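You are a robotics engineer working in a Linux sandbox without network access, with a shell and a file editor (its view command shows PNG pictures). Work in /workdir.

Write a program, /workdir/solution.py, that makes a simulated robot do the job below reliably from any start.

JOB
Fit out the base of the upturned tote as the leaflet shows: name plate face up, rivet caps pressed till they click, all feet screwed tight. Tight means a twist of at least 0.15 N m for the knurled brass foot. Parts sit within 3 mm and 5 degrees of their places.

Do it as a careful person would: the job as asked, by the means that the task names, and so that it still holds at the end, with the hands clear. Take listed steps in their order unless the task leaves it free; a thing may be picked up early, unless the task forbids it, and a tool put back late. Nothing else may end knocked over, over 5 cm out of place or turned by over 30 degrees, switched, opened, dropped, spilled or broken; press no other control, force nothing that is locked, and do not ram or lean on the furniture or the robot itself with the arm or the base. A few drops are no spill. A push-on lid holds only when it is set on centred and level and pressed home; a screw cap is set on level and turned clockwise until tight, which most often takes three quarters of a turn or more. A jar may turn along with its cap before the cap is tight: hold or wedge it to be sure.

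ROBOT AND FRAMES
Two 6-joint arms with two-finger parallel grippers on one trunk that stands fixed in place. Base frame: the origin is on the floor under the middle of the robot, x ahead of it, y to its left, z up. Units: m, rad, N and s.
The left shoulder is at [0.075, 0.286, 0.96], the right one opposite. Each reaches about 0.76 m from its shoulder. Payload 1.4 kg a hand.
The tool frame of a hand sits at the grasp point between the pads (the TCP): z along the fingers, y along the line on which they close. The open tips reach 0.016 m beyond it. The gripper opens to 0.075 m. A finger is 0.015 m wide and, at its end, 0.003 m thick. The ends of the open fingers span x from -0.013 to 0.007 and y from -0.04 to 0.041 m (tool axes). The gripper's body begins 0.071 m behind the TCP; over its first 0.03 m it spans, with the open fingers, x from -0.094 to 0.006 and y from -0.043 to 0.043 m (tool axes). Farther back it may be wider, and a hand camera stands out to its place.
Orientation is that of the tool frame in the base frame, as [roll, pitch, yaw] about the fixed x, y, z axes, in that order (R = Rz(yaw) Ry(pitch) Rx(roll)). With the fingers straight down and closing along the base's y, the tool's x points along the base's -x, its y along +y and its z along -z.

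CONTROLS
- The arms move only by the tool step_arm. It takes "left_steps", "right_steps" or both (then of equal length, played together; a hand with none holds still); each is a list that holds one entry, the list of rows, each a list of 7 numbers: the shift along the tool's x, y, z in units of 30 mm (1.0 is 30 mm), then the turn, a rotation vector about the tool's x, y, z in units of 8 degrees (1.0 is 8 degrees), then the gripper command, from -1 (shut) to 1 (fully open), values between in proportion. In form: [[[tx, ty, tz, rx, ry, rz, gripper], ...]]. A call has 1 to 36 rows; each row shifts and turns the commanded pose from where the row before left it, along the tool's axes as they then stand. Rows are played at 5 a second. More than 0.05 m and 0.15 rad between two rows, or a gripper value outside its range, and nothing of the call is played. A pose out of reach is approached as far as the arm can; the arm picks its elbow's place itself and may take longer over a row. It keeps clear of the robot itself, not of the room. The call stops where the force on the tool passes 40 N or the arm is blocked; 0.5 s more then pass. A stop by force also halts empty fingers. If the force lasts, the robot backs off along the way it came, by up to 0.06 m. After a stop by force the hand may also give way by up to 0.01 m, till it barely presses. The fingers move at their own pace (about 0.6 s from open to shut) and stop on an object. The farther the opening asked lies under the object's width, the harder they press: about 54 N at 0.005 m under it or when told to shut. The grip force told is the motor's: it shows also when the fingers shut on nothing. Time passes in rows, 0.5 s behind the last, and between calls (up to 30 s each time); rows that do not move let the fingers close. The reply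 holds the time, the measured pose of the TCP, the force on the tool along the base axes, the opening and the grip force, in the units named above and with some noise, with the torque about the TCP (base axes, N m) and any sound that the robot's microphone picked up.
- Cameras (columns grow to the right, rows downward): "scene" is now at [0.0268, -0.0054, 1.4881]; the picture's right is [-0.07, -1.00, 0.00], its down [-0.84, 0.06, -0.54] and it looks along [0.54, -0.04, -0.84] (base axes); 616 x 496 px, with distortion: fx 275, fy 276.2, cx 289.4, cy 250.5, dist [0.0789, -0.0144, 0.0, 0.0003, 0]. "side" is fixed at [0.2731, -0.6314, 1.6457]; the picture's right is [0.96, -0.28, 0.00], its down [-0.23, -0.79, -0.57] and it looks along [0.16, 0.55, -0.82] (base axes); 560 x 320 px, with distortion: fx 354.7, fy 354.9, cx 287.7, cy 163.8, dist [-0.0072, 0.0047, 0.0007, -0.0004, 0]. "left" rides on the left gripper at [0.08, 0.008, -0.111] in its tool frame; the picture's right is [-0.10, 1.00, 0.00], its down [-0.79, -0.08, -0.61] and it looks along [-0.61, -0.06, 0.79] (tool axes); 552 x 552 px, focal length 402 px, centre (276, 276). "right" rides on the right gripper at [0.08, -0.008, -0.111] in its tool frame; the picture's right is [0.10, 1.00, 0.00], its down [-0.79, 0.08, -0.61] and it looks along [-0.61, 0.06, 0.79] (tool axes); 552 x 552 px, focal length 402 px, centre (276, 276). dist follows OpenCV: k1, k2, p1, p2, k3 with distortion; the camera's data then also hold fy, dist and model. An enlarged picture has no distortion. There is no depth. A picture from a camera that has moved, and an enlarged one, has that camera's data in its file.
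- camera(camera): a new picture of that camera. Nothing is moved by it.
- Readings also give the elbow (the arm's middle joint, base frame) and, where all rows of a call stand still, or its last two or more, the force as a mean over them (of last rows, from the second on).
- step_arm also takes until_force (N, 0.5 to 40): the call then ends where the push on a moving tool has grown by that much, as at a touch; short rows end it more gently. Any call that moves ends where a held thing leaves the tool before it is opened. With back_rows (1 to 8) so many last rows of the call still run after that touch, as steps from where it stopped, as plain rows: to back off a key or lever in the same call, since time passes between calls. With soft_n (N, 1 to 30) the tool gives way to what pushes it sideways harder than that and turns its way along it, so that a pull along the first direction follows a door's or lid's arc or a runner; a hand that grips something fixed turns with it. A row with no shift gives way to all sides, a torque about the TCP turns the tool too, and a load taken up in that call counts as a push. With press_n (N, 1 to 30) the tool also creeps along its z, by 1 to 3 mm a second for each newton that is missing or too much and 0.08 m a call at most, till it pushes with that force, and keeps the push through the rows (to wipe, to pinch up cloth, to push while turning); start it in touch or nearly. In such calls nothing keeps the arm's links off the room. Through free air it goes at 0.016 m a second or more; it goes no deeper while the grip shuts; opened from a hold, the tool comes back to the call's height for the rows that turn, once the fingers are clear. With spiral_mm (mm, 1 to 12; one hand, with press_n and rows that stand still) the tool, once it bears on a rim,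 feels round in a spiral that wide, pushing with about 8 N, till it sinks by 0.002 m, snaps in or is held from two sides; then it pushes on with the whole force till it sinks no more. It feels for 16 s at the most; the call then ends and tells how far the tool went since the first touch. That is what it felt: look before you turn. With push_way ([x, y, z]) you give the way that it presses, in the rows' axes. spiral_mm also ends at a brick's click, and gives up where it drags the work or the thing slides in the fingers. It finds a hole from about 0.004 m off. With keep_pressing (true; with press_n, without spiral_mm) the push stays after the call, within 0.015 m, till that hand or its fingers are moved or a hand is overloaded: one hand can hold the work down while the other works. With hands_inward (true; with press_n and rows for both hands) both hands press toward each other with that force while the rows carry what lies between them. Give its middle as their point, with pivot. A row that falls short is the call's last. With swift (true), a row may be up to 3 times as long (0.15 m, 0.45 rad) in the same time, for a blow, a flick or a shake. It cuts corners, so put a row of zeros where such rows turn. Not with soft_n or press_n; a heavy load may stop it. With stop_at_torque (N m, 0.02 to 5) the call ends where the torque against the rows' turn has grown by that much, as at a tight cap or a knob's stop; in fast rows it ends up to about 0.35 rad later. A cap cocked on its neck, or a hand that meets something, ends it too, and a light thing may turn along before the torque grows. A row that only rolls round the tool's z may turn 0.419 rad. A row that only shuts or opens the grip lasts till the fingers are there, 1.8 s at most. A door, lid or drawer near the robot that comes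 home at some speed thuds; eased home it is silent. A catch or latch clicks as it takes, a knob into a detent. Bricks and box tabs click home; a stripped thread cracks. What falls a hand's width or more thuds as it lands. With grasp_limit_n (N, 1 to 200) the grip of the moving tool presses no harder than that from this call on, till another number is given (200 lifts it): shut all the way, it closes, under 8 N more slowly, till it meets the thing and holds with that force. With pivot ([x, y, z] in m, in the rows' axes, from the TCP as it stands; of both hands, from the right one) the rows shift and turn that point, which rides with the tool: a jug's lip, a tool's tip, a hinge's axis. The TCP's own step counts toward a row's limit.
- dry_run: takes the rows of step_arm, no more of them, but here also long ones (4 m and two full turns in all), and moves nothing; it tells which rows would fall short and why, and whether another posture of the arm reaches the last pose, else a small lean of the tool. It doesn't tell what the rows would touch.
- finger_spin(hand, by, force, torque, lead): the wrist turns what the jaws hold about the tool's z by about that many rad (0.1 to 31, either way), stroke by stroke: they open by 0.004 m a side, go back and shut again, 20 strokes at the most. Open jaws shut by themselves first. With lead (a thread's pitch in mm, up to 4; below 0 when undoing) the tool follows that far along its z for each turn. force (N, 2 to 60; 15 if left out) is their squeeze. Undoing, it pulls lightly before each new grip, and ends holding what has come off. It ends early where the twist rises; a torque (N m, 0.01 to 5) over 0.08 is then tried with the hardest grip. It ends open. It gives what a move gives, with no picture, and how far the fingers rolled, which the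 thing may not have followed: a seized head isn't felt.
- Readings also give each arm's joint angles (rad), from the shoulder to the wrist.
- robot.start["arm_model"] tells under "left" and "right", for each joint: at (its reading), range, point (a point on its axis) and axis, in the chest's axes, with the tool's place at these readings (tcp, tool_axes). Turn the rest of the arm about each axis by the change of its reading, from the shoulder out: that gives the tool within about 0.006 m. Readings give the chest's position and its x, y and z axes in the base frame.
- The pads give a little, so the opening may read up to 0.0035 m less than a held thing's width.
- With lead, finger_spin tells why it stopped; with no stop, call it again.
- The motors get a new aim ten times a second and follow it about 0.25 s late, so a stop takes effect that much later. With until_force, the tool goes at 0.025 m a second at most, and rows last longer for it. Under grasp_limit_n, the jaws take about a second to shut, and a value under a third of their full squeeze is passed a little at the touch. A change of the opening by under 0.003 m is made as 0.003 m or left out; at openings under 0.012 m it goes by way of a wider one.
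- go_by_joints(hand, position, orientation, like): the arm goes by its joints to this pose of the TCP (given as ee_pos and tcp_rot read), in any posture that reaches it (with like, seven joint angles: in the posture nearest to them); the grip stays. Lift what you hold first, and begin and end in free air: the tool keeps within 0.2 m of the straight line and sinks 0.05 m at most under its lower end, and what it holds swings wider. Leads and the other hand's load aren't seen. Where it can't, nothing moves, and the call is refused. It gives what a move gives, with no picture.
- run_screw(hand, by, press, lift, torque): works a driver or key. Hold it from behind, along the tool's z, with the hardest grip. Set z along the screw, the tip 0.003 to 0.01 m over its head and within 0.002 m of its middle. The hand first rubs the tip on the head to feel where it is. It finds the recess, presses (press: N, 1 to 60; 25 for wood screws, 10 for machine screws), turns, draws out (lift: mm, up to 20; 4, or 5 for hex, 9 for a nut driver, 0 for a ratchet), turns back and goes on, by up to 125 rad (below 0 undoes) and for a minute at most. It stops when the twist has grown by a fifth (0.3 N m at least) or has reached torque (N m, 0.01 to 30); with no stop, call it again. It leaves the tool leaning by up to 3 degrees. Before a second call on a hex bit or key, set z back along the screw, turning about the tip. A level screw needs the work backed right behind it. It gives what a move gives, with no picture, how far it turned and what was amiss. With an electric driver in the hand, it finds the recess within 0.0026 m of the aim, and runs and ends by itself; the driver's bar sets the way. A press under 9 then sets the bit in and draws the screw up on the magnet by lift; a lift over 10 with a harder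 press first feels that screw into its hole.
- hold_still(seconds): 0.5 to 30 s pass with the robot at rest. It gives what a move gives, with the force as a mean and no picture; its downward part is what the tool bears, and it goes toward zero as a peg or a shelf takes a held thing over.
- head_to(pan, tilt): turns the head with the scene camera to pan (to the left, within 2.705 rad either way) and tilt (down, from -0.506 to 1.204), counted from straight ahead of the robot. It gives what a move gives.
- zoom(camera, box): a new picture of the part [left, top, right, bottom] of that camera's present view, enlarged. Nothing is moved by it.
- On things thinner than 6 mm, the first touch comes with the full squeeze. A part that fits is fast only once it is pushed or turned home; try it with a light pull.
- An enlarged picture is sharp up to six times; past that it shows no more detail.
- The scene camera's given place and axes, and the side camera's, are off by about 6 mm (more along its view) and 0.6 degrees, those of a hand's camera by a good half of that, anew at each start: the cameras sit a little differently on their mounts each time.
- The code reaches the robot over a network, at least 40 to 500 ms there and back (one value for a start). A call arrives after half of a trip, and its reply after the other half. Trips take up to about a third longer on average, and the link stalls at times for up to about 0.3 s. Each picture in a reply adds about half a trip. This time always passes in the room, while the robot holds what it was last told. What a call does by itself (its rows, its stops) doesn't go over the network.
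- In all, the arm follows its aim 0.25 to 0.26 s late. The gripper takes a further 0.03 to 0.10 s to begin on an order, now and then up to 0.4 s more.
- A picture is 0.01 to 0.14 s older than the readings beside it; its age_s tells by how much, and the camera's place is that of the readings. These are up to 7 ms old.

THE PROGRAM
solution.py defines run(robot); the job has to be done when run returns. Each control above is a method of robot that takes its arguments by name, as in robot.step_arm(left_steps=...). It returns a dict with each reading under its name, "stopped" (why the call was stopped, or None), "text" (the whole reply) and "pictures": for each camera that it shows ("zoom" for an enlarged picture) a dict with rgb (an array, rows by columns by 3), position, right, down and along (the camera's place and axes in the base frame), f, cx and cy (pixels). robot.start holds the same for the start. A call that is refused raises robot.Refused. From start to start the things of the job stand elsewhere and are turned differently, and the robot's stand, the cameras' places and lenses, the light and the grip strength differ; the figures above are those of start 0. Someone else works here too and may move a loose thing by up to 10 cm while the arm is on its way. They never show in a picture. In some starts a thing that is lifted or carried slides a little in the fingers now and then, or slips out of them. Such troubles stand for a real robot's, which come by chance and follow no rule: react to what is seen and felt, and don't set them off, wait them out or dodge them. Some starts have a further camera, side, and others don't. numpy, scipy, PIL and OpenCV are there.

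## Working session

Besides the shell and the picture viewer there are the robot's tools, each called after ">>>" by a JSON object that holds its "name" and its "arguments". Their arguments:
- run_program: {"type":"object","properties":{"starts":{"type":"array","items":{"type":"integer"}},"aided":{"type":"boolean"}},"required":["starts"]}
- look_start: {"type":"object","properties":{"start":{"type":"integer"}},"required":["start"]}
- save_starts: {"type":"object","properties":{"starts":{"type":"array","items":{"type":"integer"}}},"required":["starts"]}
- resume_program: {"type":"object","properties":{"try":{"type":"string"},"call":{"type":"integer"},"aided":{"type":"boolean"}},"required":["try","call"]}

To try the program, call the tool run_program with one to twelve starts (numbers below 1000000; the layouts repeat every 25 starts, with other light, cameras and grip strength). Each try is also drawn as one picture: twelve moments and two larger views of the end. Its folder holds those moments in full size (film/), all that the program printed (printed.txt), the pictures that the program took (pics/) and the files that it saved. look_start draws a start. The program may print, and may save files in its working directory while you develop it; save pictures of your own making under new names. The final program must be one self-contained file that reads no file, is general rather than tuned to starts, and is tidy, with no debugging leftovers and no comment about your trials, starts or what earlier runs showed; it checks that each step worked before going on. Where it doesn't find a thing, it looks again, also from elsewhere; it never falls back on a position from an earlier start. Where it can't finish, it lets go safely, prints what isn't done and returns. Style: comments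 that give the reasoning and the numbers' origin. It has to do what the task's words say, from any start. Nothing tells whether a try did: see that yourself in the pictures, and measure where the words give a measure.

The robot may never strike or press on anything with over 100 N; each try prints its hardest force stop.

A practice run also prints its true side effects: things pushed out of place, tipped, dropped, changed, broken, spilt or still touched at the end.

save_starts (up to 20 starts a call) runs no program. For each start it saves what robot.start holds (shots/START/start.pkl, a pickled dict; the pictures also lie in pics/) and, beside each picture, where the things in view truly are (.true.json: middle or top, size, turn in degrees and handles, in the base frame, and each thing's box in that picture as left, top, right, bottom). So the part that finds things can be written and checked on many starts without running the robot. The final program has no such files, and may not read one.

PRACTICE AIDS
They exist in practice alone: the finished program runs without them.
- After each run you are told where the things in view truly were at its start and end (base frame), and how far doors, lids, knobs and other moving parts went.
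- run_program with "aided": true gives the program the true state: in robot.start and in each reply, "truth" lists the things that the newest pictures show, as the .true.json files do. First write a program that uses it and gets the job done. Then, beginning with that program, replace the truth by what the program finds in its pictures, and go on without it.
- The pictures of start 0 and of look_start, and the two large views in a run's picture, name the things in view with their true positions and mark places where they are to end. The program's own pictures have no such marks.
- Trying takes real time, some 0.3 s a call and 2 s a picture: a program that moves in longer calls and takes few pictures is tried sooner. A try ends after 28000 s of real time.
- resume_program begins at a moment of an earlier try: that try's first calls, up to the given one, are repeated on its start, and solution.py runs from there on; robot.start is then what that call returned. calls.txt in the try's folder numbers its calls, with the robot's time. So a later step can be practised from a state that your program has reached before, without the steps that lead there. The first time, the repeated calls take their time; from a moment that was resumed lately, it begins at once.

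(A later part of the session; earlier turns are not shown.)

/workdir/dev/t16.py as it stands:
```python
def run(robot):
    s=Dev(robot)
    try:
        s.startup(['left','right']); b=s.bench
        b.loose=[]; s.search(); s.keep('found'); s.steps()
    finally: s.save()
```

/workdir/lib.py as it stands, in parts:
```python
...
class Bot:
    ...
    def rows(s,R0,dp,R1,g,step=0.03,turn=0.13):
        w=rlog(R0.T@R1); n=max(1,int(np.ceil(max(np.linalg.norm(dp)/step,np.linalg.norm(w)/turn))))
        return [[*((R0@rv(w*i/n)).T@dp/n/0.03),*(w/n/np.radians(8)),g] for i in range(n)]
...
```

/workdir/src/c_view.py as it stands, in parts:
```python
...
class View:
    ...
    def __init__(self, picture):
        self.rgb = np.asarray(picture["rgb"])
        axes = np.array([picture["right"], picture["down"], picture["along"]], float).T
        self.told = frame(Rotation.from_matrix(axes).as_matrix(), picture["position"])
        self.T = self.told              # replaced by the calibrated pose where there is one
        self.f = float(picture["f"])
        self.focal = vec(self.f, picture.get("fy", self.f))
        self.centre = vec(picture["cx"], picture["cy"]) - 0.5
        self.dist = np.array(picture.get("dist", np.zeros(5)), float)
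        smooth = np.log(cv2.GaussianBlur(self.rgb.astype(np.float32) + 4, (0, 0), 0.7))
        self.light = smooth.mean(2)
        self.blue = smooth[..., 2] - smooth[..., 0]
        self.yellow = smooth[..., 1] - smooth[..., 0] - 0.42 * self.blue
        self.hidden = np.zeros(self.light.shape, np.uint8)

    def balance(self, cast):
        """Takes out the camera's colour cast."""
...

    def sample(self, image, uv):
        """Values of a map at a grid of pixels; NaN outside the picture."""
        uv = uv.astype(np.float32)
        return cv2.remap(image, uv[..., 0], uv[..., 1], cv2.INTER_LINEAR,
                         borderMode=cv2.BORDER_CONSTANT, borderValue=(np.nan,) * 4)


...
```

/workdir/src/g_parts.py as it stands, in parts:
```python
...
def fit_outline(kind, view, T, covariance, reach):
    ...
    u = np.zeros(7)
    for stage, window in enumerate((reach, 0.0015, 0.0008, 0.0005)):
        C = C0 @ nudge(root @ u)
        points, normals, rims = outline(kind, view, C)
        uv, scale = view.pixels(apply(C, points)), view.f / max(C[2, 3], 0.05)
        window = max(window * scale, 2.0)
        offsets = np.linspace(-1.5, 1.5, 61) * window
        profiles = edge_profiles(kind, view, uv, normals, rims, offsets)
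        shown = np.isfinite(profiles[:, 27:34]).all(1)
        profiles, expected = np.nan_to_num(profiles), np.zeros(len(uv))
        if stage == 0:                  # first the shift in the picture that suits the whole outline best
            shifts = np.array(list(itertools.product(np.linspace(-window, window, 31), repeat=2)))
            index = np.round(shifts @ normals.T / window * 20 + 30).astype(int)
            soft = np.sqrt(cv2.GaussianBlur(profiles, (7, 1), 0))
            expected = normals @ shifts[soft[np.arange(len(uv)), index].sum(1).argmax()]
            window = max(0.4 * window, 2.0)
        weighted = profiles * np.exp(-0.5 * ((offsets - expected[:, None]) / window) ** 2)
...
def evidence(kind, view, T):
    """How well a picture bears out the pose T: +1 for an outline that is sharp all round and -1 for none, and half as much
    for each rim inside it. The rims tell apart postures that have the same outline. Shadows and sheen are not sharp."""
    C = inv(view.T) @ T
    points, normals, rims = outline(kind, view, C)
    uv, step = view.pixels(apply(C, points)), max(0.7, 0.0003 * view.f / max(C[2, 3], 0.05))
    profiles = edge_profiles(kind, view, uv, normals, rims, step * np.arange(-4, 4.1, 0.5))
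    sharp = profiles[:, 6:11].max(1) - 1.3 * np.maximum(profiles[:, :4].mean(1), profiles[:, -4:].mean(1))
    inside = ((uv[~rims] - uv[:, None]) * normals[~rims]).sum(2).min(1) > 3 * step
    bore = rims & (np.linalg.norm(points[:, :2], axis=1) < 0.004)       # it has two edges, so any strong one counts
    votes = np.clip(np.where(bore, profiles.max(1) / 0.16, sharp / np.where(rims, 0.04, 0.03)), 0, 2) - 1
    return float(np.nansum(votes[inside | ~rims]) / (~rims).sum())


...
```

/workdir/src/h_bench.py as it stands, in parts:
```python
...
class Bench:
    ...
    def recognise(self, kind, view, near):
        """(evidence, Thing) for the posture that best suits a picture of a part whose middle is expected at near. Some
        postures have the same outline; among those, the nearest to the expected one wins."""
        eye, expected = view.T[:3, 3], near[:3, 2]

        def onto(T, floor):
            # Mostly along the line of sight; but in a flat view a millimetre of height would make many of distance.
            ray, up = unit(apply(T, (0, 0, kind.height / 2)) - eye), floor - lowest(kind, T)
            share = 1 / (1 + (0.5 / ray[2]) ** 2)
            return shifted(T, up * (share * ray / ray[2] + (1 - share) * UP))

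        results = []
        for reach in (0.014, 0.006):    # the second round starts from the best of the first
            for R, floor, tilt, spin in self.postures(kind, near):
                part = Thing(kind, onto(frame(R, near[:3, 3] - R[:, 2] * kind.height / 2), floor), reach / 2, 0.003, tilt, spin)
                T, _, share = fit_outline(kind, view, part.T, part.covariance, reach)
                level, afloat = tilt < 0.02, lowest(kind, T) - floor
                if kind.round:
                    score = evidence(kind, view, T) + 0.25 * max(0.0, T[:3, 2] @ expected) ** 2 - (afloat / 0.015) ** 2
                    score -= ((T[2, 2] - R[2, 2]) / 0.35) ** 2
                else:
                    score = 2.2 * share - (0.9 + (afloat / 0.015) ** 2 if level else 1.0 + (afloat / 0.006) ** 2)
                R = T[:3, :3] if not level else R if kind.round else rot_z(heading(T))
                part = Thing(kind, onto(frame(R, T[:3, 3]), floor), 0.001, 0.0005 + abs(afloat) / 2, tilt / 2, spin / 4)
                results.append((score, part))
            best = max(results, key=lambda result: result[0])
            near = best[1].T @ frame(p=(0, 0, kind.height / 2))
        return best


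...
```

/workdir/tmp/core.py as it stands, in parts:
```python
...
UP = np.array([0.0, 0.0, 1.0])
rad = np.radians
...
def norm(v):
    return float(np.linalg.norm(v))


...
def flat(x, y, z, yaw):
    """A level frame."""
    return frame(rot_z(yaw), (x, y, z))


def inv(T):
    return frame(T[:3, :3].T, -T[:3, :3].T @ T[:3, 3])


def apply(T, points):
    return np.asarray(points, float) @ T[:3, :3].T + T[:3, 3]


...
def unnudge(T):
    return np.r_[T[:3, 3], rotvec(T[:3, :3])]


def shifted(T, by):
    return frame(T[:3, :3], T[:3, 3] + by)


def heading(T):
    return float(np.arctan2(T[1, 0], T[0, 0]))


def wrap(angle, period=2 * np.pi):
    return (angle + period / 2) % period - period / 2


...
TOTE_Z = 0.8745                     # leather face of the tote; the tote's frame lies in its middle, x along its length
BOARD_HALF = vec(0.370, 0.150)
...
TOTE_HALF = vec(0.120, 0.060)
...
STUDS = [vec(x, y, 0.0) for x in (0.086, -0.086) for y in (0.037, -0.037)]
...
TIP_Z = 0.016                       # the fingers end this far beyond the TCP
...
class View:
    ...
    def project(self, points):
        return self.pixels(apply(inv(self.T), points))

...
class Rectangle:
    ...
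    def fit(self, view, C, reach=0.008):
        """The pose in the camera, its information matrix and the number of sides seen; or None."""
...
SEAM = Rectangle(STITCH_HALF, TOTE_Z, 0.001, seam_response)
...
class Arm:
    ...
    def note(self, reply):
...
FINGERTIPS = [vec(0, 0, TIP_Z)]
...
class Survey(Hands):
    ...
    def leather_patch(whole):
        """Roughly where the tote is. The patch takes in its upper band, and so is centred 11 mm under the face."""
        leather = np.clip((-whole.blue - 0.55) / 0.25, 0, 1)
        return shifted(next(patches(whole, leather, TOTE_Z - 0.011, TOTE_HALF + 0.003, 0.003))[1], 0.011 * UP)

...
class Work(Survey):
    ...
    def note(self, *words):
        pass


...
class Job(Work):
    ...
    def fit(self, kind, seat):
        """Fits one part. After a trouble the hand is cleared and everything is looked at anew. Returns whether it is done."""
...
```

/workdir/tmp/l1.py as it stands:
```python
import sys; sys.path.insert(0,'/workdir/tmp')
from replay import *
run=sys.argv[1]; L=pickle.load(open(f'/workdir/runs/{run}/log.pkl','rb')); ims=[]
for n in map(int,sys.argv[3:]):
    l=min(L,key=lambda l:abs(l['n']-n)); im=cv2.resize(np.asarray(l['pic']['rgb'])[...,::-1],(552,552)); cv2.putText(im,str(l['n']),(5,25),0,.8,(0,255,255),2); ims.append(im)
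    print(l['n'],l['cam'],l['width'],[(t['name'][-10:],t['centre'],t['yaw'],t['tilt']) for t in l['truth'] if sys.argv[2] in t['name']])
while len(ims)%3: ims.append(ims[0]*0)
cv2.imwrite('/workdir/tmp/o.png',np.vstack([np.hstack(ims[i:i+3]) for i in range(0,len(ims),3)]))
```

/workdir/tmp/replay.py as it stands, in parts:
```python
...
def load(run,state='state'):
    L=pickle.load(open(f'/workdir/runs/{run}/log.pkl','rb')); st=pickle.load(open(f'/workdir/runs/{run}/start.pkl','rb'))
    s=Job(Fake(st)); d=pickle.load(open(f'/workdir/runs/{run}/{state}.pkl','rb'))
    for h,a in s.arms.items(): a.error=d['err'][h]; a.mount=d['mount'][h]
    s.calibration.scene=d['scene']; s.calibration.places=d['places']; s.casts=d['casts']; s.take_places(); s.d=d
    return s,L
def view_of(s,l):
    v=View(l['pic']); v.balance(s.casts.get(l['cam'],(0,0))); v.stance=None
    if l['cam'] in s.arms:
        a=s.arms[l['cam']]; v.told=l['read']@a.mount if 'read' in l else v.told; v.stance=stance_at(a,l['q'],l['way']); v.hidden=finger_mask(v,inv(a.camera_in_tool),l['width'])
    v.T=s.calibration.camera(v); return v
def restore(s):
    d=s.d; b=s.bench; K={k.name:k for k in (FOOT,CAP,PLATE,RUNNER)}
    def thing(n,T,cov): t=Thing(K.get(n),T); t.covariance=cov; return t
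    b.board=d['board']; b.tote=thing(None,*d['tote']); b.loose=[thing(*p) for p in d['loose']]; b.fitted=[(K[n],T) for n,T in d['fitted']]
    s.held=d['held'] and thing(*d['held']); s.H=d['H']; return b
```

```bash
cd /workdir && grep -v -E "^[0-9]+ (turn|seated|aim|dab|swing|spot)" runs/045_start2/printed.txt | cut -c1-200
```

```text
left misfit 7.3
right misfit 11.3
60 off [0.0083 0.0245 0.    ] 0.05191470896179795
kept state at call 60
69 inspect plate right 1.02 [562.5, -272.4, 757.0] 0
74 inspect runner left 1.25 [476.4, 231.3, 757.0] 0
77 inspect runner left 1.24 [547.8, 234.3, 757.0] 0
80 inspect foot left 1.25 [337.9, 252.8, 749.0] 0
84 inspect foot right 1.18 [385.1, -209.7, 749.0] 0
87 inspect foot right 1.21 [385.8, -351.7, 749.0] 0
90 inspect cap right 0.25 [508.0, -349.5, 749.0] 0
93 inspect cap right 1.32 [627.2, -211.0, 749.0] 0
95 search right 38.0 135.1
101 inspect foot left -0.19 [628.9, -56.1, 754.1] 115
103 search left 33.9 100.9
107 inspect foot left 1.15 [655.8, -48.1, 740.0] 0
109 search left 17.5 70.4
114 search right 13.7 54.7
120 inspect cap left -0.13 [713.8, 197.3, 740.0] 0
124 search right 10.9 42.4
129 search left 5.4 32.5
134 search right 4.8 27.7
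138 inspect cap right 0.33 [362.5, -356.7, 759.2] 127
141 inspect cap right 0.45 [363.0, -356.7, 759.0] 180
144 inspect cap right -0.5 [300.5, -435.2, 747.1] 91
149 inspect cap left -0.15 [500.7, 102.5, 759.3] 129
154 inspect cap right -0.49 [435.5, -359.6, 756.1] 90
157 search left 4.1 23.3
162 search right 3.9 19.6
169 inspect cap left -0.29 [624.7, -59.5, 759.2] 125
174 inspect cap right -0.17 [452.2, -192.5, 749.0] 0
178 inspect cap left -0.26 [717.9, 154.8, 750.3] 130
181 inspect cap left 0.01 [570.8, 197.1, 749.0] 0
183 search left 2.7 16.2
kept found at call 184
192 inspect cap right 1.2 [503.2, -349.8, 749.0] 0
192 places [20.4, 9.1, 7.9, 24.2, 10.9, 10.7, 24.9, 24.4, 25.0] [0.0, 0.1, 0.19, 1.78]
192 room [-37.0, 0.0] -15
192 aside foot [385.1, -209.7, 749.0] 0.0 0.1 False
192 aside cap [627.2, -211.0, 749.0] 0.19 0.19 False
192 aside foot [655.8, -48.1, 740.0] inf 1.78 False
192 walk [[-72.1, 2.8, 0.0], [-1.9, -2.8, 0.0]]
229 walk [[-4.1, 1.7, 0.0], [2.8, 0.3, 0.0]]
229 aside foot [337.9, 252.8, 749.0] 0.0 0.0 False
229 aside foot [385.1, -209.7, 749.0] 0.1 0.1 False
229 aside cap [627.2, -211.0, 749.0] 0.19 0.19 False
229 aside foot [655.8, -48.1, 740.0] 1.78 1.78 True
Fitting a plate: the foot is not where it was.
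248 inspect foot right 1.25 [672.3, -126.8, 740.0] 0
248 places [2.7, 6.3, 5.7, 7.1, 8.3, 7.5, 8.5, 8.0, 8.6] [0.0, 0.0, 0.1, 0.19, 1.07]
248 room [0.0, 0.0] 0
248 aside foot [337.9, 252.8, 749.0] 0.0 0.0 False
248 aside foot [385.1, -209.7, 749.0] 0.1 0.1 False
248 aside cap [627.2, -211.0, 749.0] 0.19 0.19 False
248 aside foot [672.3, -126.8, 740.0] 1.07 1.07 False
248 choose plate [562.5, -272.4, 757.0] right 0.52 20
260 going on 0.32 True 19
279 DONE ('plate', [0.0, 0.0, 0.5], 0.0, 0, 'bag', [0.459, -0.069, 0.818], -104.0, 0) t 726.3 cpu 122
kept plate0 at call 279
279 choose cap [503.2, -349.8, 749.0] right 0.19 -15
293 going on 0.11 True -15
318 HEARD : snap
318 press 12 12.1 [1.8, -0.3, 1.1] True None
322 DONE ('cap', [-30.8, -0.5, 8.5], 270.0, 0, 'bag', [0.459, -0.069, 0.818], -104.0, 0) t 789.9 cpu 129
kept cap0 at call 322
322 choose cap [627.2, -211.0, 749.0] right 0.38 30
Fitting a cap: the cap is not in the hand.
352 inspect cap right 1.33 [627.7, -211.6, 749.0] 0
352 places [2.8, 6.3, 5.7, 7.1, 8.3, 7.5, 8.5, 8.1, 9.0, 8.6] [0.0, 0.0, 0.1, 1.07, 0.2]
352 room [0.0, 0.0] 0
352 aside foot [337.9, 252.8, 749.0] 0.0 0.0 False
352 aside foot [385.1, -209.7, 749.0] 0.1 0.1 False
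352 aside foot [672.3, -126.8, 740.0] 1.07 1.07 False
352 aside cap [627.7, -211.6, 749.0] 0.2 0.2 False
352 choose cap [627.7, -211.6, 749.0] right 0.39 30
367 going on 0.19 True 30
402 press 12 12.1 [-1.8, 2.4, 1.6] False None
403 HEARD : snap
403 press 19 18.7 [-1.7, 3.1, 2.8] True None
407 DONE ('cap', [30.8, 0.5, 8.5], 114.0, 0, 'bag', [0.459, -0.069, 0.818], -104.0, 0) t 934.3 cpu 158
kept cap1 at call 407
407 choose runner [476.4, 231.3, 757.0] left 1.86 35
426 going on 2.73 False 35
434 choose runner [381.1, 146.9, 749.0] right 0.43 30
447 going on 0.26 True 30
477 DONE ('runner', [0.3, 36.1, 1.5], 180.0, 0, 'bag', [0.459, -0.069, 0.818], -104.0, 0) t 1064.5 cpu 184
kept runner0 at call 477
477 choose runner [547.8, 234.3, 757.0] left 0.58 30
491 going on 0.48 True 30
514 DONE ('runner', [-0.0, -37.1, 1.5], 1.0, 0, 'bag', [0.459, -0.069, 0.818], -104.0, 0) t 1113.6 cpu 187
kept runner1 at call 514
514 choose foot [337.9, 252.8, 749.0] left 0.38 30
527 going on 0.19 True 30
546 stroke left 1.59 35.0 20.0 -80.0
719 DONE ('foot', [-85.3, 36.4, 12.5], 62.0, 0, 'bag', [0.459, -0.069, 0.818], -104.0, 0) t 1453.4 cpu 206
kept foot0 at call 719
719 choose foot [385.8, -351.7, 749.0] right 0.26 25
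732 going on 0.13 True 25
760 stroke left 1.14 20.0 37.0 -103.0
878 DONE ('foot', [-84.4, -37.5, 12.5], -57.0, 0, 'bag', [0.459, -0.069, 0.818], -104.0, 0) t 1746.9 cpu 218
kept foot1 at call 878
878 choose foot [385.1, -209.7, 749.0] right 0.16 -15
891 going on 0.08 True -15
910 stroke right 1.11 15.0 91.0 -49.0
1012 DONE ('foot', [84.4, 37.5, 12.5], 190.0, 0, 'bag', [0.459, -0.069, 0.818], -104.0, 0) t 2010.5 cpu 228
kept foot2 at call 1012
1012 choose foot [672.3, -126.8, 740.0] right 1.16 40
1026 going on 0.51 True 41
1043 stroke right 1.03 5.0 126.0 -24.0
1137 DONE ('foot', [85.3, -36.4, 12.5], 18.0, 0, 'bag', [0.459, -0.069, 0.818], -104.0, 0) t 2268.7 cpu 234
kept foot3 at call 1137
```

```bash
cd /workdir && grep -E "^(1[2-9][0-9]|2[0-9][0-9]) swing" runs/045_start3/printed.txt | awk 'NR%4==1' | cut -c1-120; python3 - <<'E'
import pickle
L=pickle.load(open('/workdir/runs/045_start3/log.pkl','rb'))
for l in L:
    if 125<l['n']<295: print(l['n'],l['cam'],l['box'] and [int(b) for b in l['box']],[(t['name'][-4:],t['centre'],t['yaw'],t['tilt']) for t in l['truth'] if 'bag' in t['name'] or 'foot' in t['name'] and t['centre'][0]>0.62])
E
python3 tmp/l1.py 045_start3 zzz 170 171 179 185 192 211 >/dev/null
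```

```text
133 swing [0.0, 0.0, 0.0] [0.0, 0.0, 8.0] [2.8, 1.4, 0.7]
137 swing [-0.9, -1.7, 2.2] [-1.9, -1.9, 11.9] [1.7, 2.4, -12.7]
141 swing [-7.2, -5.0, 2.8] [-3.2, -4.0, 14.9] [7.0, 6.8, -12.5]
145 swing [-21.7, -16.5, 4.2] [-2.8, -5.2, 17.1] [6.4, 7.0, -14.5]
149 swing [-31.2, -30.1, 4.7] [-2.7, -4.9, 17.9] [5.4, 6.6, -16.3]
153 swing [-42.7, -42.1, 5.1] [-2.3, -4.6, 17.7] [5.2, 6.9, -15.8]
157 swing [-51.8, -53.8, 5.1] [-2.5, -4.7, 17.6] [10.3, 8.0, -14.7]
250 swing [0.0, 0.0, 0.0] [0.0, 0.0, 8.0] [1.0, -0.8, 0.3]
254 swing [2.9, 0.3, 2.5] [1.8, 2.0, 11.7] [-5.0, -1.6, -15.0]
258 swing [8.9, 5.9, 3.6] [3.8, 4.3, 14.8] [5.1, -7.3, -15.5]
262 swing [20.7, 16.6, 4.1] [3.0, 4.4, 16.6] [-8.0, -0.3, -17.7]
127 right [221, 146, 335, 260] [(' bag', [0.495, -0.02, 0.818], -90.0, 0), ('foot', [0.641, 0.024, 0.748], 110.0, 0)]
131 right None [(' bag', [0.495, -0.02, 0.818], -90.0, 0), ('foot', [0.641, 0.024, 0.748], 110.0, 0)]
169 scene None [(' bag', [0.446, -0.088, 0.818], -95.0, 0), ('foot', [0.641, 0.024, 0.748], 110.0, 0)]
170 scene [248, 213, 345, 265] [(' bag', [0.446, -0.088, 0.818], -95.0, 0), ('foot', [0.641, 0.024, 0.748], 110.0, 0)]
171 scene [258, 218, 358, 266] [(' bag', [0.446, -0.088, 0.818], -95.0, 0), ('foot', [0.641, 0.024, 0.748], 110.0, 0)]
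174 right None [(' bag', [0.446, -0.088, 0.818], -95.0, 0), ('foot', [0.641, 0.024, 0.748], 110.0, 0)]
178 scene None [(' bag', [0.446, -0.088, 0.818], -95.0, 0), ('foot', [0.641, 0.024, 0.748], 110.0, 0)]
179 scene [248, 212, 345, 265] [(' bag', [0.446, -0.088, 0.818], -95.0, 0), ('foot', [0.641, 0.024, 0.748], 110.0, 0)]
180 scene [258, 218, 358, 266] [(' bag', [0.446, -0.088, 0.818], -95.0, 0), ('foot', [0.641, 0.024, 0.748], 110.0, 0)]
185 left [201, 86, 348, 233] [(' bag', [0.446, -0.088, 0.818], -95.0, 0), ('foot', [0.641, 0.024, 0.748], 110.0, 0)]
188 left [188, 101, 333, 246] [(' bag', [0.446, -0.088, 0.818], -95.0, 0), ('foot', [0.641, 0.024, 0.748], 110.0, 0)]
192 left [201, 90, 349, 237] [(' bag', [0.446, -0.088, 0.818], -95.0, 0), ('foot', [0.641, 0.024, 0.748], 110.0, 0)]
195 left None [(' bag', [0.446, -0.088, 0.818], -95.0, 0), ('foot', [0.641, 0.024, 0.748], 110.0, 0)]
205 scene None [(' bag', [0.446, -0.088, 0.818], -95.0, 0), ('foot', [0.641, 0.024, 0.748], 110.0, 0)]
206 scene [247, 214, 345, 264] [(' bag', [0.446, -0.088, 0.818], -95.0, 0), ('foot', [0.641, 0.024, 0.748], 110.0, 0)]
211 left [204, 101, 350, 247] [(' bag', [0.446, -0.088, 0.818], -95.0, 0), ('foot', [0.641, 0.024, 0.748], 110.0, 0)]
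215 left [226, 159, 323, 255] [(' bag', [0.446, -0.088, 0.818], -95.0, 0), ('foot', [0.641, 0.024, 0.748], 110.0, 0)]
221 left [219, 185, 317, 283] [(' bag', [0.446, -0.088, 0.818], -95.0, 0), ('foot', [0.641, 0.024, 0.748], 110.0, 0)]
229 left [213, 178, 323, 288] [(' bag', [0.446, -0.088, 0.818], -95.0, 0), ('foot', [0.636, 0.027, 0.752], 118.0, 4)]
235 scene None [(' bag', [0.446, -0.088, 0.818], -95.0, 0), ('foot', [0.686, -0.041, 0.75], 109.0, 90)]
236 scene [255, 218, 354, 264] [(' bag', [0.446, -0.088, 0.818], -95.0, 0), ('foot', [0.686, -0.041, 0.75], 109.0, 90)]
238 scene None [(' bag', [0.446, -0.088, 0.818], -95.0, 0), ('foot', [0.686, -0.041, 0.75], 109.0, 90)]
239 scene [255, 218, 354, 264] [(' bag', [0.446, -0.088, 0.818], -95.0, 0), ('foot', [0.686, -0.041, 0.75], 109.0, 90)]
240 scene [132, 200, 420, 331] [(' bag', [0.446, -0.088, 0.818], -95.0, 0), ('foot', [0.686, -0.041, 0.75], 109.0, 90)]
244 left [99, 85, 191, 177] [(' bag', [0.446, -0.088, 0.818], -95.0, 0), ('foot', [0.686, -0.041, 0.75], 109.0, 90)]
248 left None [(' bag', [0.446, -0.088, 0.818], -95.0, 0), ('foot', [0.686, -0.041, 0.75], 109.0, 90)]
275 scene None [(' bag', [0.467, -0.06, 0.818], -97.0, 0), ('foot', [0.686, -0.041, 0.75], 109.0, 90)]
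276 scene [249, 214, 348, 260] [(' bag', [0.467, -0.06, 0.818], -97.0, 0), ('foot', [0.686, -0.041, 0.75], 109.0, 90)]
280 left None [(' bag', [0.467, -0.06, 0.818], -97.0, 0), ('foot', [0.686, -0.041, 0.75], 109.0, 90)]
291 scene None [(' bag', [0.467, -0.06, 0.818], -97.0, 0), ('foot', [0.686, -0.041, 0.75], 109.0, 90)]
292 scene [245, 212, 343, 258] [(' bag', [0.467, -0.06, 0.818], -97.0, 0), ('foot', [0.686, -0.041, 0.75], 109.0, 90)]
```

View /workdir/tmp/o.png

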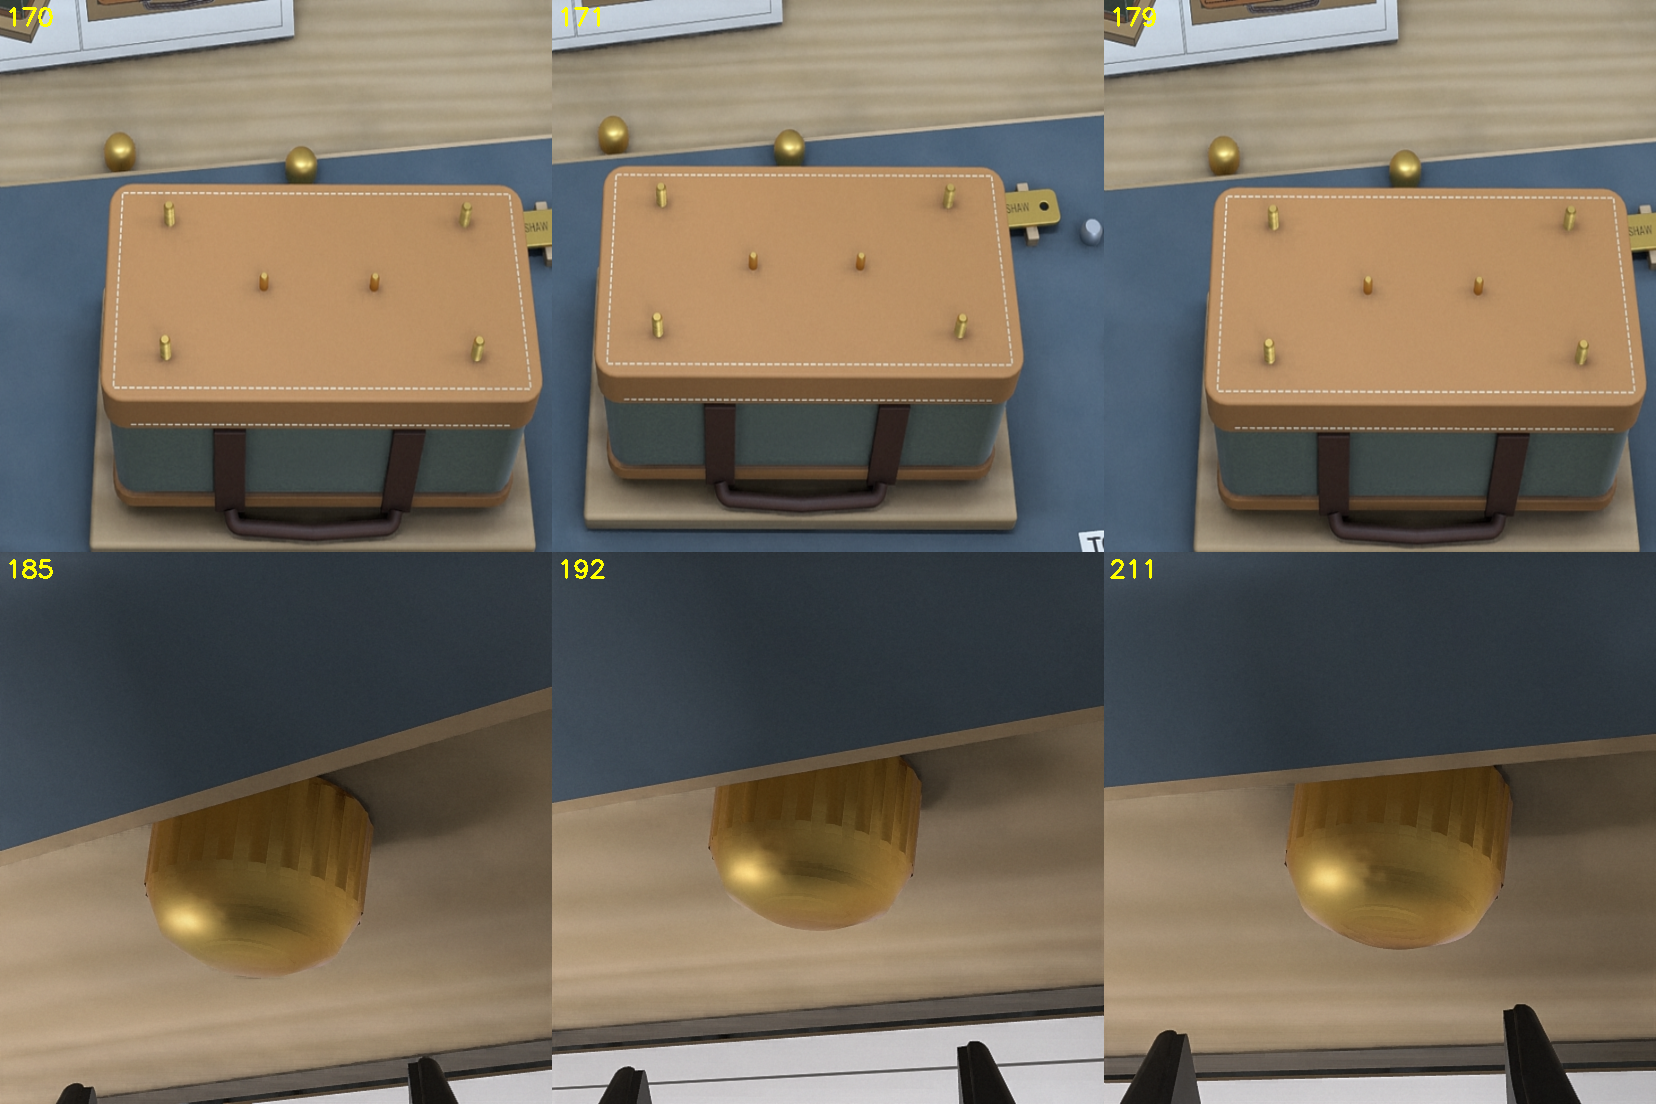

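```bash
cd /workdir && cat > tmp/ft1.py <<'E'
import sys; sys.path.insert(0,'tmp')
from replay import *
s,L=load('045_start3','found'); b=restore(s); off=s.d['off']
G={l['n']:l for l in L}
for nw,nz in ((169,171),(178,180),(275,276),(291,292)):
    whole=view_of(s,G[nw]); v=view_of(s,G[nz]); t=[t for t in G[nz]['truth'] if 'bag' in t['name']][0]
    T0=off@flat(*t['centre'][:2],TOTE_Z,rad(t['yaw'])); T=s.leather_patch(whole)
    print(nw,'patch off',(T-T0)[:3,3]*1000,np.degrees(wrap(heading(T)-heading(T0),np.pi)))
    for name,S in (('patch',T),('true',T0)):
        f=SEAM.fit(v,inv(v.T)@S,0.012); print('  ',name,f and (f[2],((v.T@f[0])-T0)[:3,3]*1000))
M=pickle.load(open('runs/045_start3/moves.pkl','rb'))
for m in M:
    if 277<=m['n']<=290 and m['control']=='step_arm':
        r=m['reply']; h='left' if 'left_steps' in m['args'] else 'right'; a=s.arms[h]; a.note(r)
        print(m['n'],h,len(m['args'][h+'_steps'][0]),apply(inv(off@flat(0.467,-0.06,TOTE_Z,rad(-97))),apply(a.tool,FINGERTIPS[0]))*1000,a.force,a.width,a.q)
E
python3 tmp/ft1.py
```

```text
169 patch off [ -5.677 -13.162   0.   ] -1.293874596048386
   patch (2, array([-0.633, -7.098, -0.793]))
   true (4, array([-0.263, -0.96 , -0.213]))
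178 patch off [ -5.677 -13.162   0.   ] -1.293874596048386
   patch (2, array([-0.552, -6.543, -0.811]))
   true (4, array([-0.265, -0.96 , -0.21 ]))
275 patch off [-0.501 -7.524  0.   ] 0.7061254039516041
   patch (4, array([-0.016, -0.835,  0.003]))
   true (4, array([-0.016, -0.831,  0.003]))
291 patch off [-0.501 -7.524  0.   ] 0.7061254039516041
   patch (4, array([ 0.145, -0.851, -0.186]))
   true (4, array([ 0.147, -0.848, -0.188]))
277 left 2 [-446.038 -339.602  118.557] [ 1.52 -0.03  0.91] 0.0161 [-0.602 -0.258  1.932  1.459  1.567 -0.602]
278 left 36 [-148.703   -0.679   69.554] [ 1.8 -2.  -0.2] 0.0161 [ 0.499  0.508  1.314  0.857  1.688 -0.005]
279 left 13 [ 88.159 -32.166  36.562] [ 0.8 -0.8  1.2] 0.0161 [0.902 0.766 1.107 0.63  1.735 0.215]
281 left 3 [ 90.51  -28.351  11.664] [ 3.8 -4.4  1.8] 0.0161 [0.904 0.798 1.15  0.553 1.738 0.201]
282 left 1 [ 91.356 -28.829  10.87 ] [-1.5  1.3  5.7] 0.0161 [0.902 0.799 1.152 0.552 1.738 0.202]
283 left 1 [ 91.032 -28.637  10.566] [-7.2  9.   2.8] 0.0161 [0.902 0.799 1.152 0.552 1.738 0.204]
284 left 1 [ 91.581 -29.084  10.777] [-2.4  1.8  5.2] 0.0161 [0.901 0.798 1.154 0.55  1.738 0.204]
285 left 2 [ 91.341 -28.345  14.749] [-1.5  3.  -2.4] 0.0161 [0.906 0.799 1.134 0.569 1.745 0.213]
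286 left 2 [ 91.58  -28.519  14.351] [-1.71  2.98 -0.98] 0.0161 [0.906 0.799 1.134 0.569 1.745 0.213]
287 left 3 [ 92.132 -28.748  38.366] [ 3.7 -4.4  0.8] 0.0161 [0.908 0.799 1.037 0.672 1.745 0.213]
288 left 36 [-418.6   -182.499  115.687] [ 3.2 -0.1  1.1] 0.0161 [-0.175  0.038  1.681  1.246  1.628 -0.37 ]
289 left 14 [-443.906 -341.583  119.747] [-0.6 -1.  -2.2] 0.0161 [-0.593 -0.262  1.93   1.47   1.578 -0.586]
```

```bash
cd /workdir && cat > tmp/ft2.py <<'E'
import sys; sys.path.insert(0,'tmp')
from replay import *
s,L=load('045_start3','found'); b=restore(s); off=s.d['off']
G={l['n']:l for l in L}; l=G[280]; v=view_of(s,l); T0=off@flat(0.467,-0.06,TOTE_Z,rad(-97))
print(unnudge(inv(T0)@l['tote'])*1000, unnudge(inv(T0)@G[291]['tote'])*1000)
f=SEAM.fit(v,inv(v.T)@l['tote']); print(f and (f[2],unnudge(inv(T0)@v.T@f[0])*1000))
img=cv2.resize(v.rgb[...,::-1],None,fx=2,fy=2)
for T,c in ((l['tote'],(0,255,0)),(G[291]['tote'],(0,0,255))):
    for u in v.project(apply(T,np.vstack([SEAM.points[:,1:],np.array(STUDS)+0.0128*UP]))): cv2.circle(img,tuple((u*2+.5).round().astype(int)),2,c,-1)
cv2.imwrite('tmp/o.png',img)
E
python3 tmp/ft2.py
```

```text
[ 0.829  0.112  0.     0.     0.    -3.63 ] [ 0.843  3.833  0.751 -1.029 -3.101 18.491]
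(1, array([  0.284,   2.051,   2.789,   5.396, -13.389,   6.81 ]))
```

View /workdir/tmp/o.png

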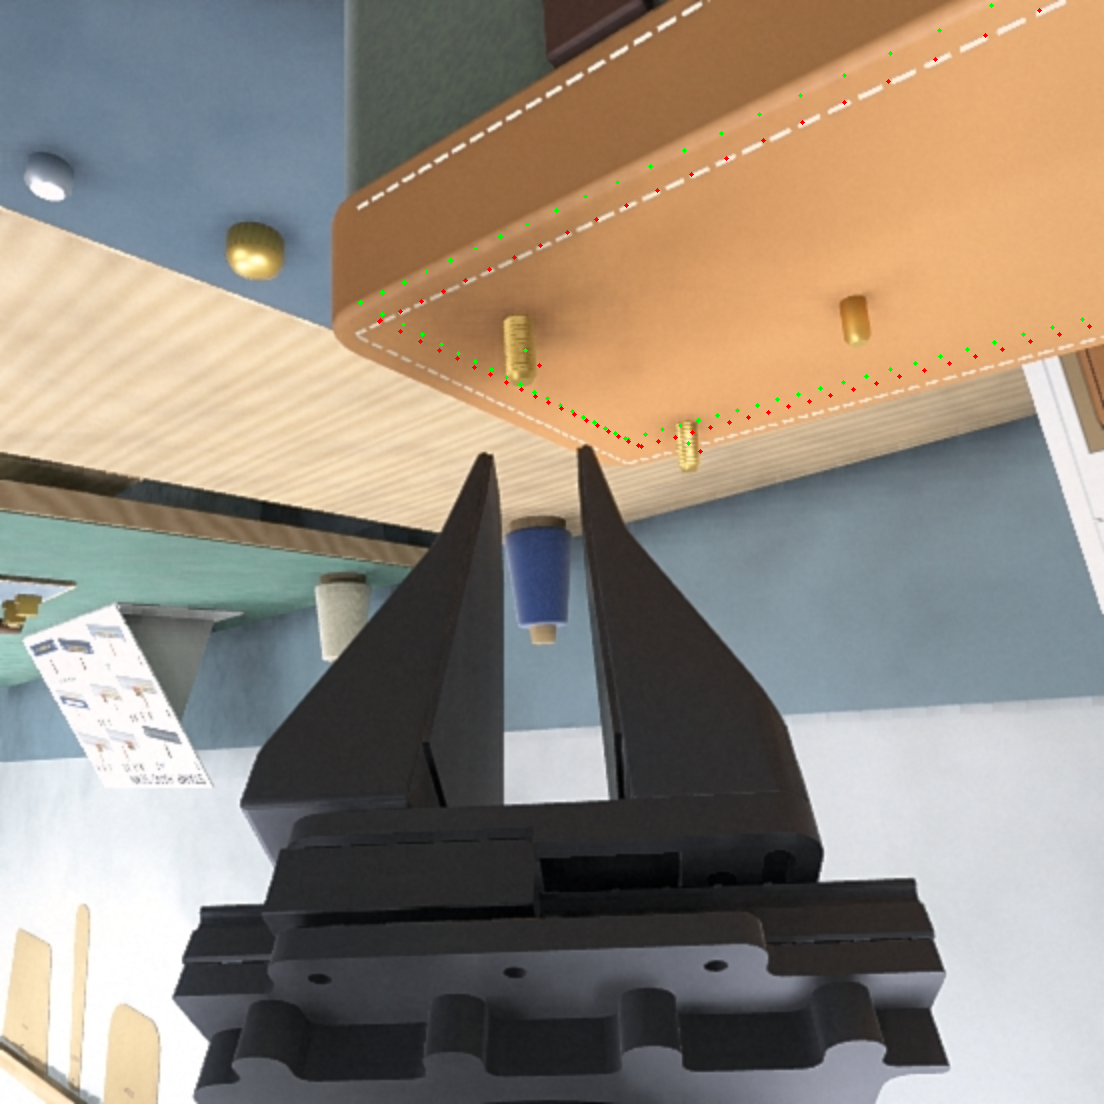

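```bash
cd /workdir && cat > tmp/ft3.py <<'E'
import sys; sys.path.insert(0,'tmp')
from replay import *
for run in sys.argv[1:]:
    s,L=load(run,'found'); off=s.d['off']; last=None; rows=[]
    for i,l in enumerate(L[:-1]):
        if l['cam']=='scene' or l['box'] is not None or l['n']<100: continue
        bag=[t for t in l['truth'] if 'bag' in t['name']]
        if not bag: continue
        v=view_of(s,l); T0=off@flat(*bag[0]['centre'][:2],TOTE_Z,0); T0=flat(*T0[:3,3],heading(l['tote'])+wrap(rad(bag[0]['yaw'])+heading(off)-heading(l['tote']),np.pi))
        tip=apply(inv(T0)@v.T@inv(s.arms[l['cam']].camera_in_tool),(0,0,TIP_Z))
        if (np.abs(tip[:2])>TOTE_HALF).any() or tip[2]>0.06: continue
        first=last is None or last[0]!=l['cam'] or norm(last[1]-v.T[:3,3])>0.05; last=l['cam'],v.T[:3,3]
        if not first: continue
        t0=time.time(); fits=[SEAM.fit(v,inv(v.T)@shifted(T0,dz*UP)) for dz in (0,0.004,-0.004)]
        best=max(filter(None,fits),key=lambda f:f[2],default=None)
        if best is None: print(run,l['n'],'none'); continue
        e=apply(v.T@best[0],tip*(1,1,0))-apply(T0,tip*(1,1,0))
        rows.append(np.r_[l['cam']=='left',e*1000])
        if norm(e)>0.004 or (fits[0] or [0]*3)[2]<best[2] or best[2]<2: print(run,l['n'],l['cam'],[f and f[2] for f in fits],(e*1000).round(1),'eye z',round(v.T[2,3]-TOTE_Z,3))
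    R=np.array(rows)
    for h in (1,0): print(run,'left' if h else 'right',(R[:,0]==h).sum(),R[R[:,0]==h,1:].mean(0).round(1),R[R[:,0]==h,1:].std(0).round(1))
E
python3 tmp/ft3.py 045_start3 045_start2 044_start0 042_start9 039_start4 039_start10 2>&1 | grep -v Warn
```

```text
045_start3 195 left [2, 2, 1] [-1.9 -1.6  6.4] eye z 0.082
045_start3 280 left [1, 3, 1] [-1.7 -0.7  7.2] eye z 0.084
045_start3 516 left [3, 3, 3] [-1.8 -1.7  3.6] eye z 0.078
045_start3 717 left [1, 1, 1] [-1.7 -0.9  0.2] eye z 0.191
045_start3 759 none
045_start3 793 right [1, 1, 1] [ 0.3 -1.9 -1.2] eye z 0.118
045_start3 826 left [1, 1, 1] [0.1 0.7 0.4] eye z 0.104
045_start3 1048 left [2, 2, 3] [ 22.9  19.6 -22.2] eye z 0.118
045_start3 1179 right [1, 1, 1] [-0.  -0.5  0.5] eye z 0.113
045_start3 left 8 [1.6 1.4 0.1] [8.  7.  8.8]
045_start3 right 10 [-0.7 -1.  -0.2] [0.8 0.7 0.8]
045_start2 493 none
045_start2 531 left [1, 1, 1] [-0.1  2.7 -1.2] eye z 0.108
045_start2 549 left [1, 1, 1] [0.6 2.2 2.1] eye z 0.096
045_start2 left 3 [0.1 1.7 0.3] [0.3 1.1 1.3]
045_start2 right 11 [ 0.2 -0.  -1.2] [0.5 1.2 0.6]
044_start0 176 right [2, None, 2] [-3.8  1.  -4.2] eye z 0.069
044_start0 205 right [3, 3, 3] [-4.1 -2.9 -3.1] eye z 0.091
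044_start0 248 right [3, 3, 3] [-3.  -2.3 -2. ] eye z 0.111
044_start0 285 right [3, 2, 3] [-3.9 -0.9 -2.6] eye z 0.117
044_start0 314 right [3, 3, 3] [-3.4 -1.5 -2.9] eye z 0.114
044_start0 426 left [1, 1, 1] [-0.2  1.  -0.3] eye z 0.074
044_start0 480 right [1, None, 1] [-2.7 -0.3 -4.4] eye z 0.094
044_start0 499 right [1, None, 1] [-4.1  0.1 -4.3] eye z 0.086
044_start0 806 right [2, 1, 2] [-4.3  0.3 -4.8] eye z 0.104
044_start0 840 right [2, 2, 2] [-4.9 -0.  -3.7] eye z 0.087
044_start0 1308 right [1, 1, 1] [-2.5 -0.4 -0.5] eye z 0.166
044_start0 left 2 [ 0.1  0.4 -0.9] [0.3 0.6 0.6]
044_start0 right 15 [-3.2 -0.8 -2.3] [1.  1.  1.7]
042_start9 953 none
042_start9 1014 right [1, 1, 2] [ 0.1  1.7 -0.9] eye z 0.124
042_start9 1266 left [1, 1, 1] [ 0.1 -1.6 -0.1] eye z 0.187
042_start9 left 4 [-1.6 -0.9  0.5] [1.1 0.8 0.5]
042_start9 right 15 [-0.9  0.2  0.5] [0.9 0.9 1.3]
039_start4 441 none
039_start4 734 right [1, 1, 1] [-1.1  0.7  0.7] eye z 0.171
039_start4 901 left [1, 1, 1] [ 0.  0. -0.] eye z 0.077
039_start4 left 2 [-0.8 -0.  -0.2] [0.8 0.1 0.1]
039_start4 right 15 [-1.2 -0.3  0.7] [1.  0.8 0.8]
039_start10 555 left [1, 1, 1] [ 0.2 -0.9  1.8] eye z 0.154
039_start10 598 left [1, 1, 1] [0.3 1.1 0.5] eye z 0.157
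039_start10 866 left [2, 2, 2] [-2.2 -6.9  9.4] eye z 0.174
039_start10 980 right [1, 1, 1] [-0.1 -0.7  1.1] eye z 0.111
039_start10 1121 right [1, 1, 1] [ 0.1  0.6 -0.1] eye z 0.17
039_start10 left 6 [-0.7 -1.1  2.4] [0.9 2.8 3.2]
039_start10 right 11 [-0.2 -0.7  0.1] [0.4 1.1 0.4]
```

```bash
cd /workdir && cat tmp/mkset.py tmp/rs1.py; sed -n 1,40p tmp/rs3.py
```

```text
import sys,glob,os; sys.path.insert(0,'tmp')
from replay import *
S=[]
for run in ['036_start6','036_start7','039_start4','039_start10','042_start0','042_start9']+sys.argv[1:]:
    try: s,L=load(run)
    except Exception as e: print(run,e); continue
    off=s.d['off']; seen={}
    for l in L:
        if l['cam']=='scene' or l['box'] is None or l['H'] is not None or 'read' not in l: continue
        v=view_of(s,l)
        for t in l['truth']:
            k=FOOT if 'foot' in t['name'] else CAP if 'cap' in t['name'] else None
            if k is None or t['centre'][2]>0.765: continue
            p=apply(off,t['centre']); uv=v.project(p); d=norm(p-v.T[:3,3])
            if (np.abs(uv-len(v.rgb)/2)<0.3*len(v.rgb)).all() and d<0.3:
                key=(tuple(t['centre']),t['tilt'],round(float(v.T[2,2]),1)); seen[key]=seen.get(key,0)+1
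                if seen[key] in ((1,) if t['tilt']==0 else (1,2,3)): S.append(dict(run=run,n=l['n'],kind=k.name,p=p,tilt=t['tilt'],yaw=t['yaw'],pic=l['pic'],T=v.T,hidden=v.hidden,cast=s.casts[l['cam']],board=s.d['board'],tote=l['tote']))
    print(run,len(S))
pickle.dump(S,open('tmp/rset.pkl','wb'))
import collections; print(collections.Counter((x['kind'],x['tilt']) for x in S))
import sys; sys.path.insert(0,'tmp')
from replay import *
from multiprocessing import Pool
S=pickle.load(open('tmp/rset.pkl','rb'))
def one(i):
    cv2.setNumThreads(1)
    x=S[i]; k=FOOT if x['kind']=='foot' else CAP; v=View(x['pic']); v.balance(x['cast']); v.T=x['T']; v.hidden=x['hidden']
    b=Bench(); b.board=x['board']; b.tote=Thing(None,x['tote']); r=np.random.default_rng(i)
    sc,th=b.recognise(k,v,frame(p=x['p']+r.normal(size=3)*(0.003,0.003,0.002)))
    mid=apply(th.T,(0,0,k.height/2)); el=np.degrees(np.arcsin(unit(v.T[:3,3]-x['p'])[2]))
    return i,sc,np.degrees(th.tilt),mid-x['p'],el,th.T
if __name__=='__main__':
    os_=__import__('os'); idx=[i for i,x in enumerate(S) if len(sys.argv)<2 or x['kind']==sys.argv[1]]
    t0=time.time(); R=Pool(2).map(one,idx); pickle.dump(R,open('tmp/rres.pkl','wb')); bad=low=0
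    for i,sc,tilt,d,el,T in R:
        x=S[i]; w=abs(tilt-x['tilt'])>12; bad+=w; low+=(not w and sc<0.7)
        if w or sc<0.7: print('WRONG' if w else 'low  ',i,x['run'],x['n'],x['kind'],'true',x['tilt'],'got',round(tilt),'score',round(sc,2),'elev',round(el),(d*1000).round(1))
    print(len(R),'wrong',bad,'low',low,'time',round(time.time()-t0))
import sys; sys.path.insert(0,'tmp')
from replay import *
S=pickle.load(open('tmp/rset.pkl','rb')); ims=[]
ev=core.evidence
for i in map(int,sys.argv[1:]):
    x=S[i]; k=FOOT if x['kind']=='foot' else CAP; v=View(x['pic']); v.balance(x['cast']); v.T=x['T']; v.hidden=x['hidden']
    b=Bench(); b.board=x['board']; b.tote=Thing(None,x['tote']); r=np.random.default_rng(i); seen=[]
    def spy(kind,view,T): e=ev(kind,view,T); seen.append((e,T)); return e
    core.evidence=spy
    sc,th=b.recognise(k,v,frame(p=x['p']+r.normal(size=3)*(0.003,0.003,0.002)))
    tl=lambda T:np.degrees(np.arccos(np.clip(T[2,2],-1,1)))
    for ok in (False,True):
        c=[z for z in seen if (abs(tl(z[1])-x['tilt'])<12)==ok]; e,T=max(c,key=lambda z:z[0])
        img=np.ascontiguousarray(v.rgb[...,::-1]); C=inv(v.T)@T; pts,nrm,rims=outline(k,v,C)
        off=max(0.7,0.0003*v.f/C[2,3])*np.arange(-4,4.1,.5); pr=edge_profiles(k,v,v.pixels(apply(C,pts)),nrm,rims,off)
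        sharp=pr[:,6:11].max(1)-1.3*np.maximum(pr[:,:4].mean(1),pr[:,-4:].mean(1))
        uv=v.pixels(apply(C,pts)); c=uv.mean(0).astype(int); h=int(np.ptp(uv,axis=0).max()*.7)
        img=cv2.getRectSubPix(img,(2*h,2*h),(float(c[0]),float(c[1]))); img=cv2.resize(img,(400,400)); img=cv2.convertScaleAbs(img,alpha=1.4)
        for (u,w),sh in zip((uv-c+h)*200/h,sharp): cv2.circle(img,(int(u),int(w)),3,(255,0,0) if np.isnan(sh) else (0,255,0) if sh>.03 else (0,0,255),-1)
        cv2.putText(img,f"{i} {x['tilt']} got {tl(T):.0f} {e:.2f} dz{1000*(lowest(k,T)-BOARD_Z):.0f}",(5,22),0,.7,(0,255,255),2); ims.append(img)
while len(ims)%4: ims.append(ims[0]*0)
cv2.imwrite('tmp/o.png',np.vstack([np.hstack(ims[i:i+4]) for i in range(0,len(ims),4)]))
```

```bash
cd /workdir && python3 tmp/mkset.py 044_start0 044_start3 045_start2 045_start3 | tail -2 && python3 tmp/rs1.py && python3 - <<'E'
import re
p='src/c_view.py'; s=open(p).read()
s=s.replace('''        self.hidden = np.zeros(self.light.shape, np.uint8)
''','''        self.hidden = np.zeros(self.light.shape, np.uint8)
        self.board = None               # its pose, where its edge may hide a part
''')
s=s.replace('''    def sample(self, image, uv):''','''    def behind_board(self, X):
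        """Which points (camera's frame) lie beside the board and so low that its edge hides them."""
        if self.board is None:
            return np.zeros(len(X), bool)
        eye, points = apply(inv(self.board), self.T[:3, 3]), apply(inv(self.board) @ self.T, X)
        crossing = points + points[:, 2:] / (points[:, 2:] - eye[2]) * (eye - points)
        return (points[:, 2] < 0) & (np.abs(points[:, :2]) > BOARD_HALF).any(1) & (np.abs(crossing[:, :2]) < BOARD_HALF + 0.002).all(1)

    def sample(self, image, uv):''')
open(p,'w').write(s)
p='src/g_parts.py'; s=open(p).read()
s=s.replace("shown = np.isfinite(profiles[:, 27:34]).all(1)","shown = np.isfinite(profiles[:, 27:34]).all(1) & ~view.behind_board(apply(C, points))")
s=s.replace('''    return float(np.nansum(votes[inside | ~rims]) / (~rims).sum())''','''    shown = np.isfinite(votes) & ~view.behind_board(apply(C, points))
    return float(votes[shown & (inside | ~rims)].sum() / max((shown & ~rims).sum(), 0.7 * (~rims).sum()))''')
open(p,'w').write(s)
p='src/h_bench.py'; s=open(p).read()
s=s.replace('''        eye, expected = view.T[:3, 3], near[:3, 2]
''','''        eye, expected, view.board = view.T[:3, 3], near[:3, 2], self.board
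''')
open(p,'w').write(s)
E
python3 tools/build.py dev/common.py dev/t16.py; python3 tmp/rs1.py
```

```text
045_start3 214
Counter({('foot', 0): 71, ('cap', 180): 42, ('cap', 0): 41, ('foot', 180): 17, ('foot', 90): 12, ('foot', 116): 11, ('cap', 90): 7, ('foot', 30): 5, ('cap', 127): 3, ('foot', 31): 3, ('foot', 32): 2})
WRONG 105 042_start9 324 cap true 90 got 127 score 0.2 elev 13 [ 7.4 -2.   0.2]
low   117 042_start9 639 cap true 180 got 180 score 0.42 elev 19 [-0.1 -8.   0. ]
WRONG 122 042_start9 688 cap true 180 got 128 score 0.12 elev 23 [3.6 6.1 2.2]
WRONG 165 044_start0 1073 foot true 30 got 0 score 0.85 elev 80 [-0.3  7.2  4.9]
WRONG 169 044_start0 1242 foot true 90 got 0 score 0.83 elev 59 [  0.2 -10.4  -2.1]
WRONG 170 044_start0 1244 foot true 90 got 114 score 0.43 elev 13 [-8.4  4.2 -0.2]
low   171 044_start0 1267 foot true 116 got 115 score 0.66 elev 70 [-4.7 -3.2  0.7]
low   208 045_start3 185 foot true 0 got 0 score 0.51 elev 22 [ 0.8 -5.7 -0.1]
214 wrong 5 low 3 time 58
WRONG 105 042_start9 324 cap true 90 got 127 score 0.24 elev 13 [ 7.4 -2.   0.2]
low   117 042_start9 639 cap true 180 got 180 score 0.42 elev 19 [-0.1 -8.   0. ]
WRONG 122 042_start9 688 cap true 180 got 128 score 0.14 elev 23 [3.6 6.1 2.2]
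WRONG 124 042_start9 710 cap true 180 got 125 score 1.24 elev 81 [6.6 3.2 2.3]
WRONG 150 042_start9 1320 foot true 31 got 90 score 0.73 elev 21 [ 3.6 -1.1 -1. ]
WRONG 165 044_start0 1073 foot true 30 got 0 score 1.1 elev 80 [-0.3  7.3  4.9]
WRONG 170 044_start0 1244 foot true 90 got 114 score 0.53 elev 13 [-8.4  4.2 -0.2]
low   171 044_start0 1267 foot true 116 got 115 score 0.66 elev 70 [-4.7 -3.2  0.7]
WRONG 208 045_start3 185 foot true 0 got 90 score 0.69 elev 22 [-0.9 -1.6  3.1]
214 wrong 7 low 2 time 47
```

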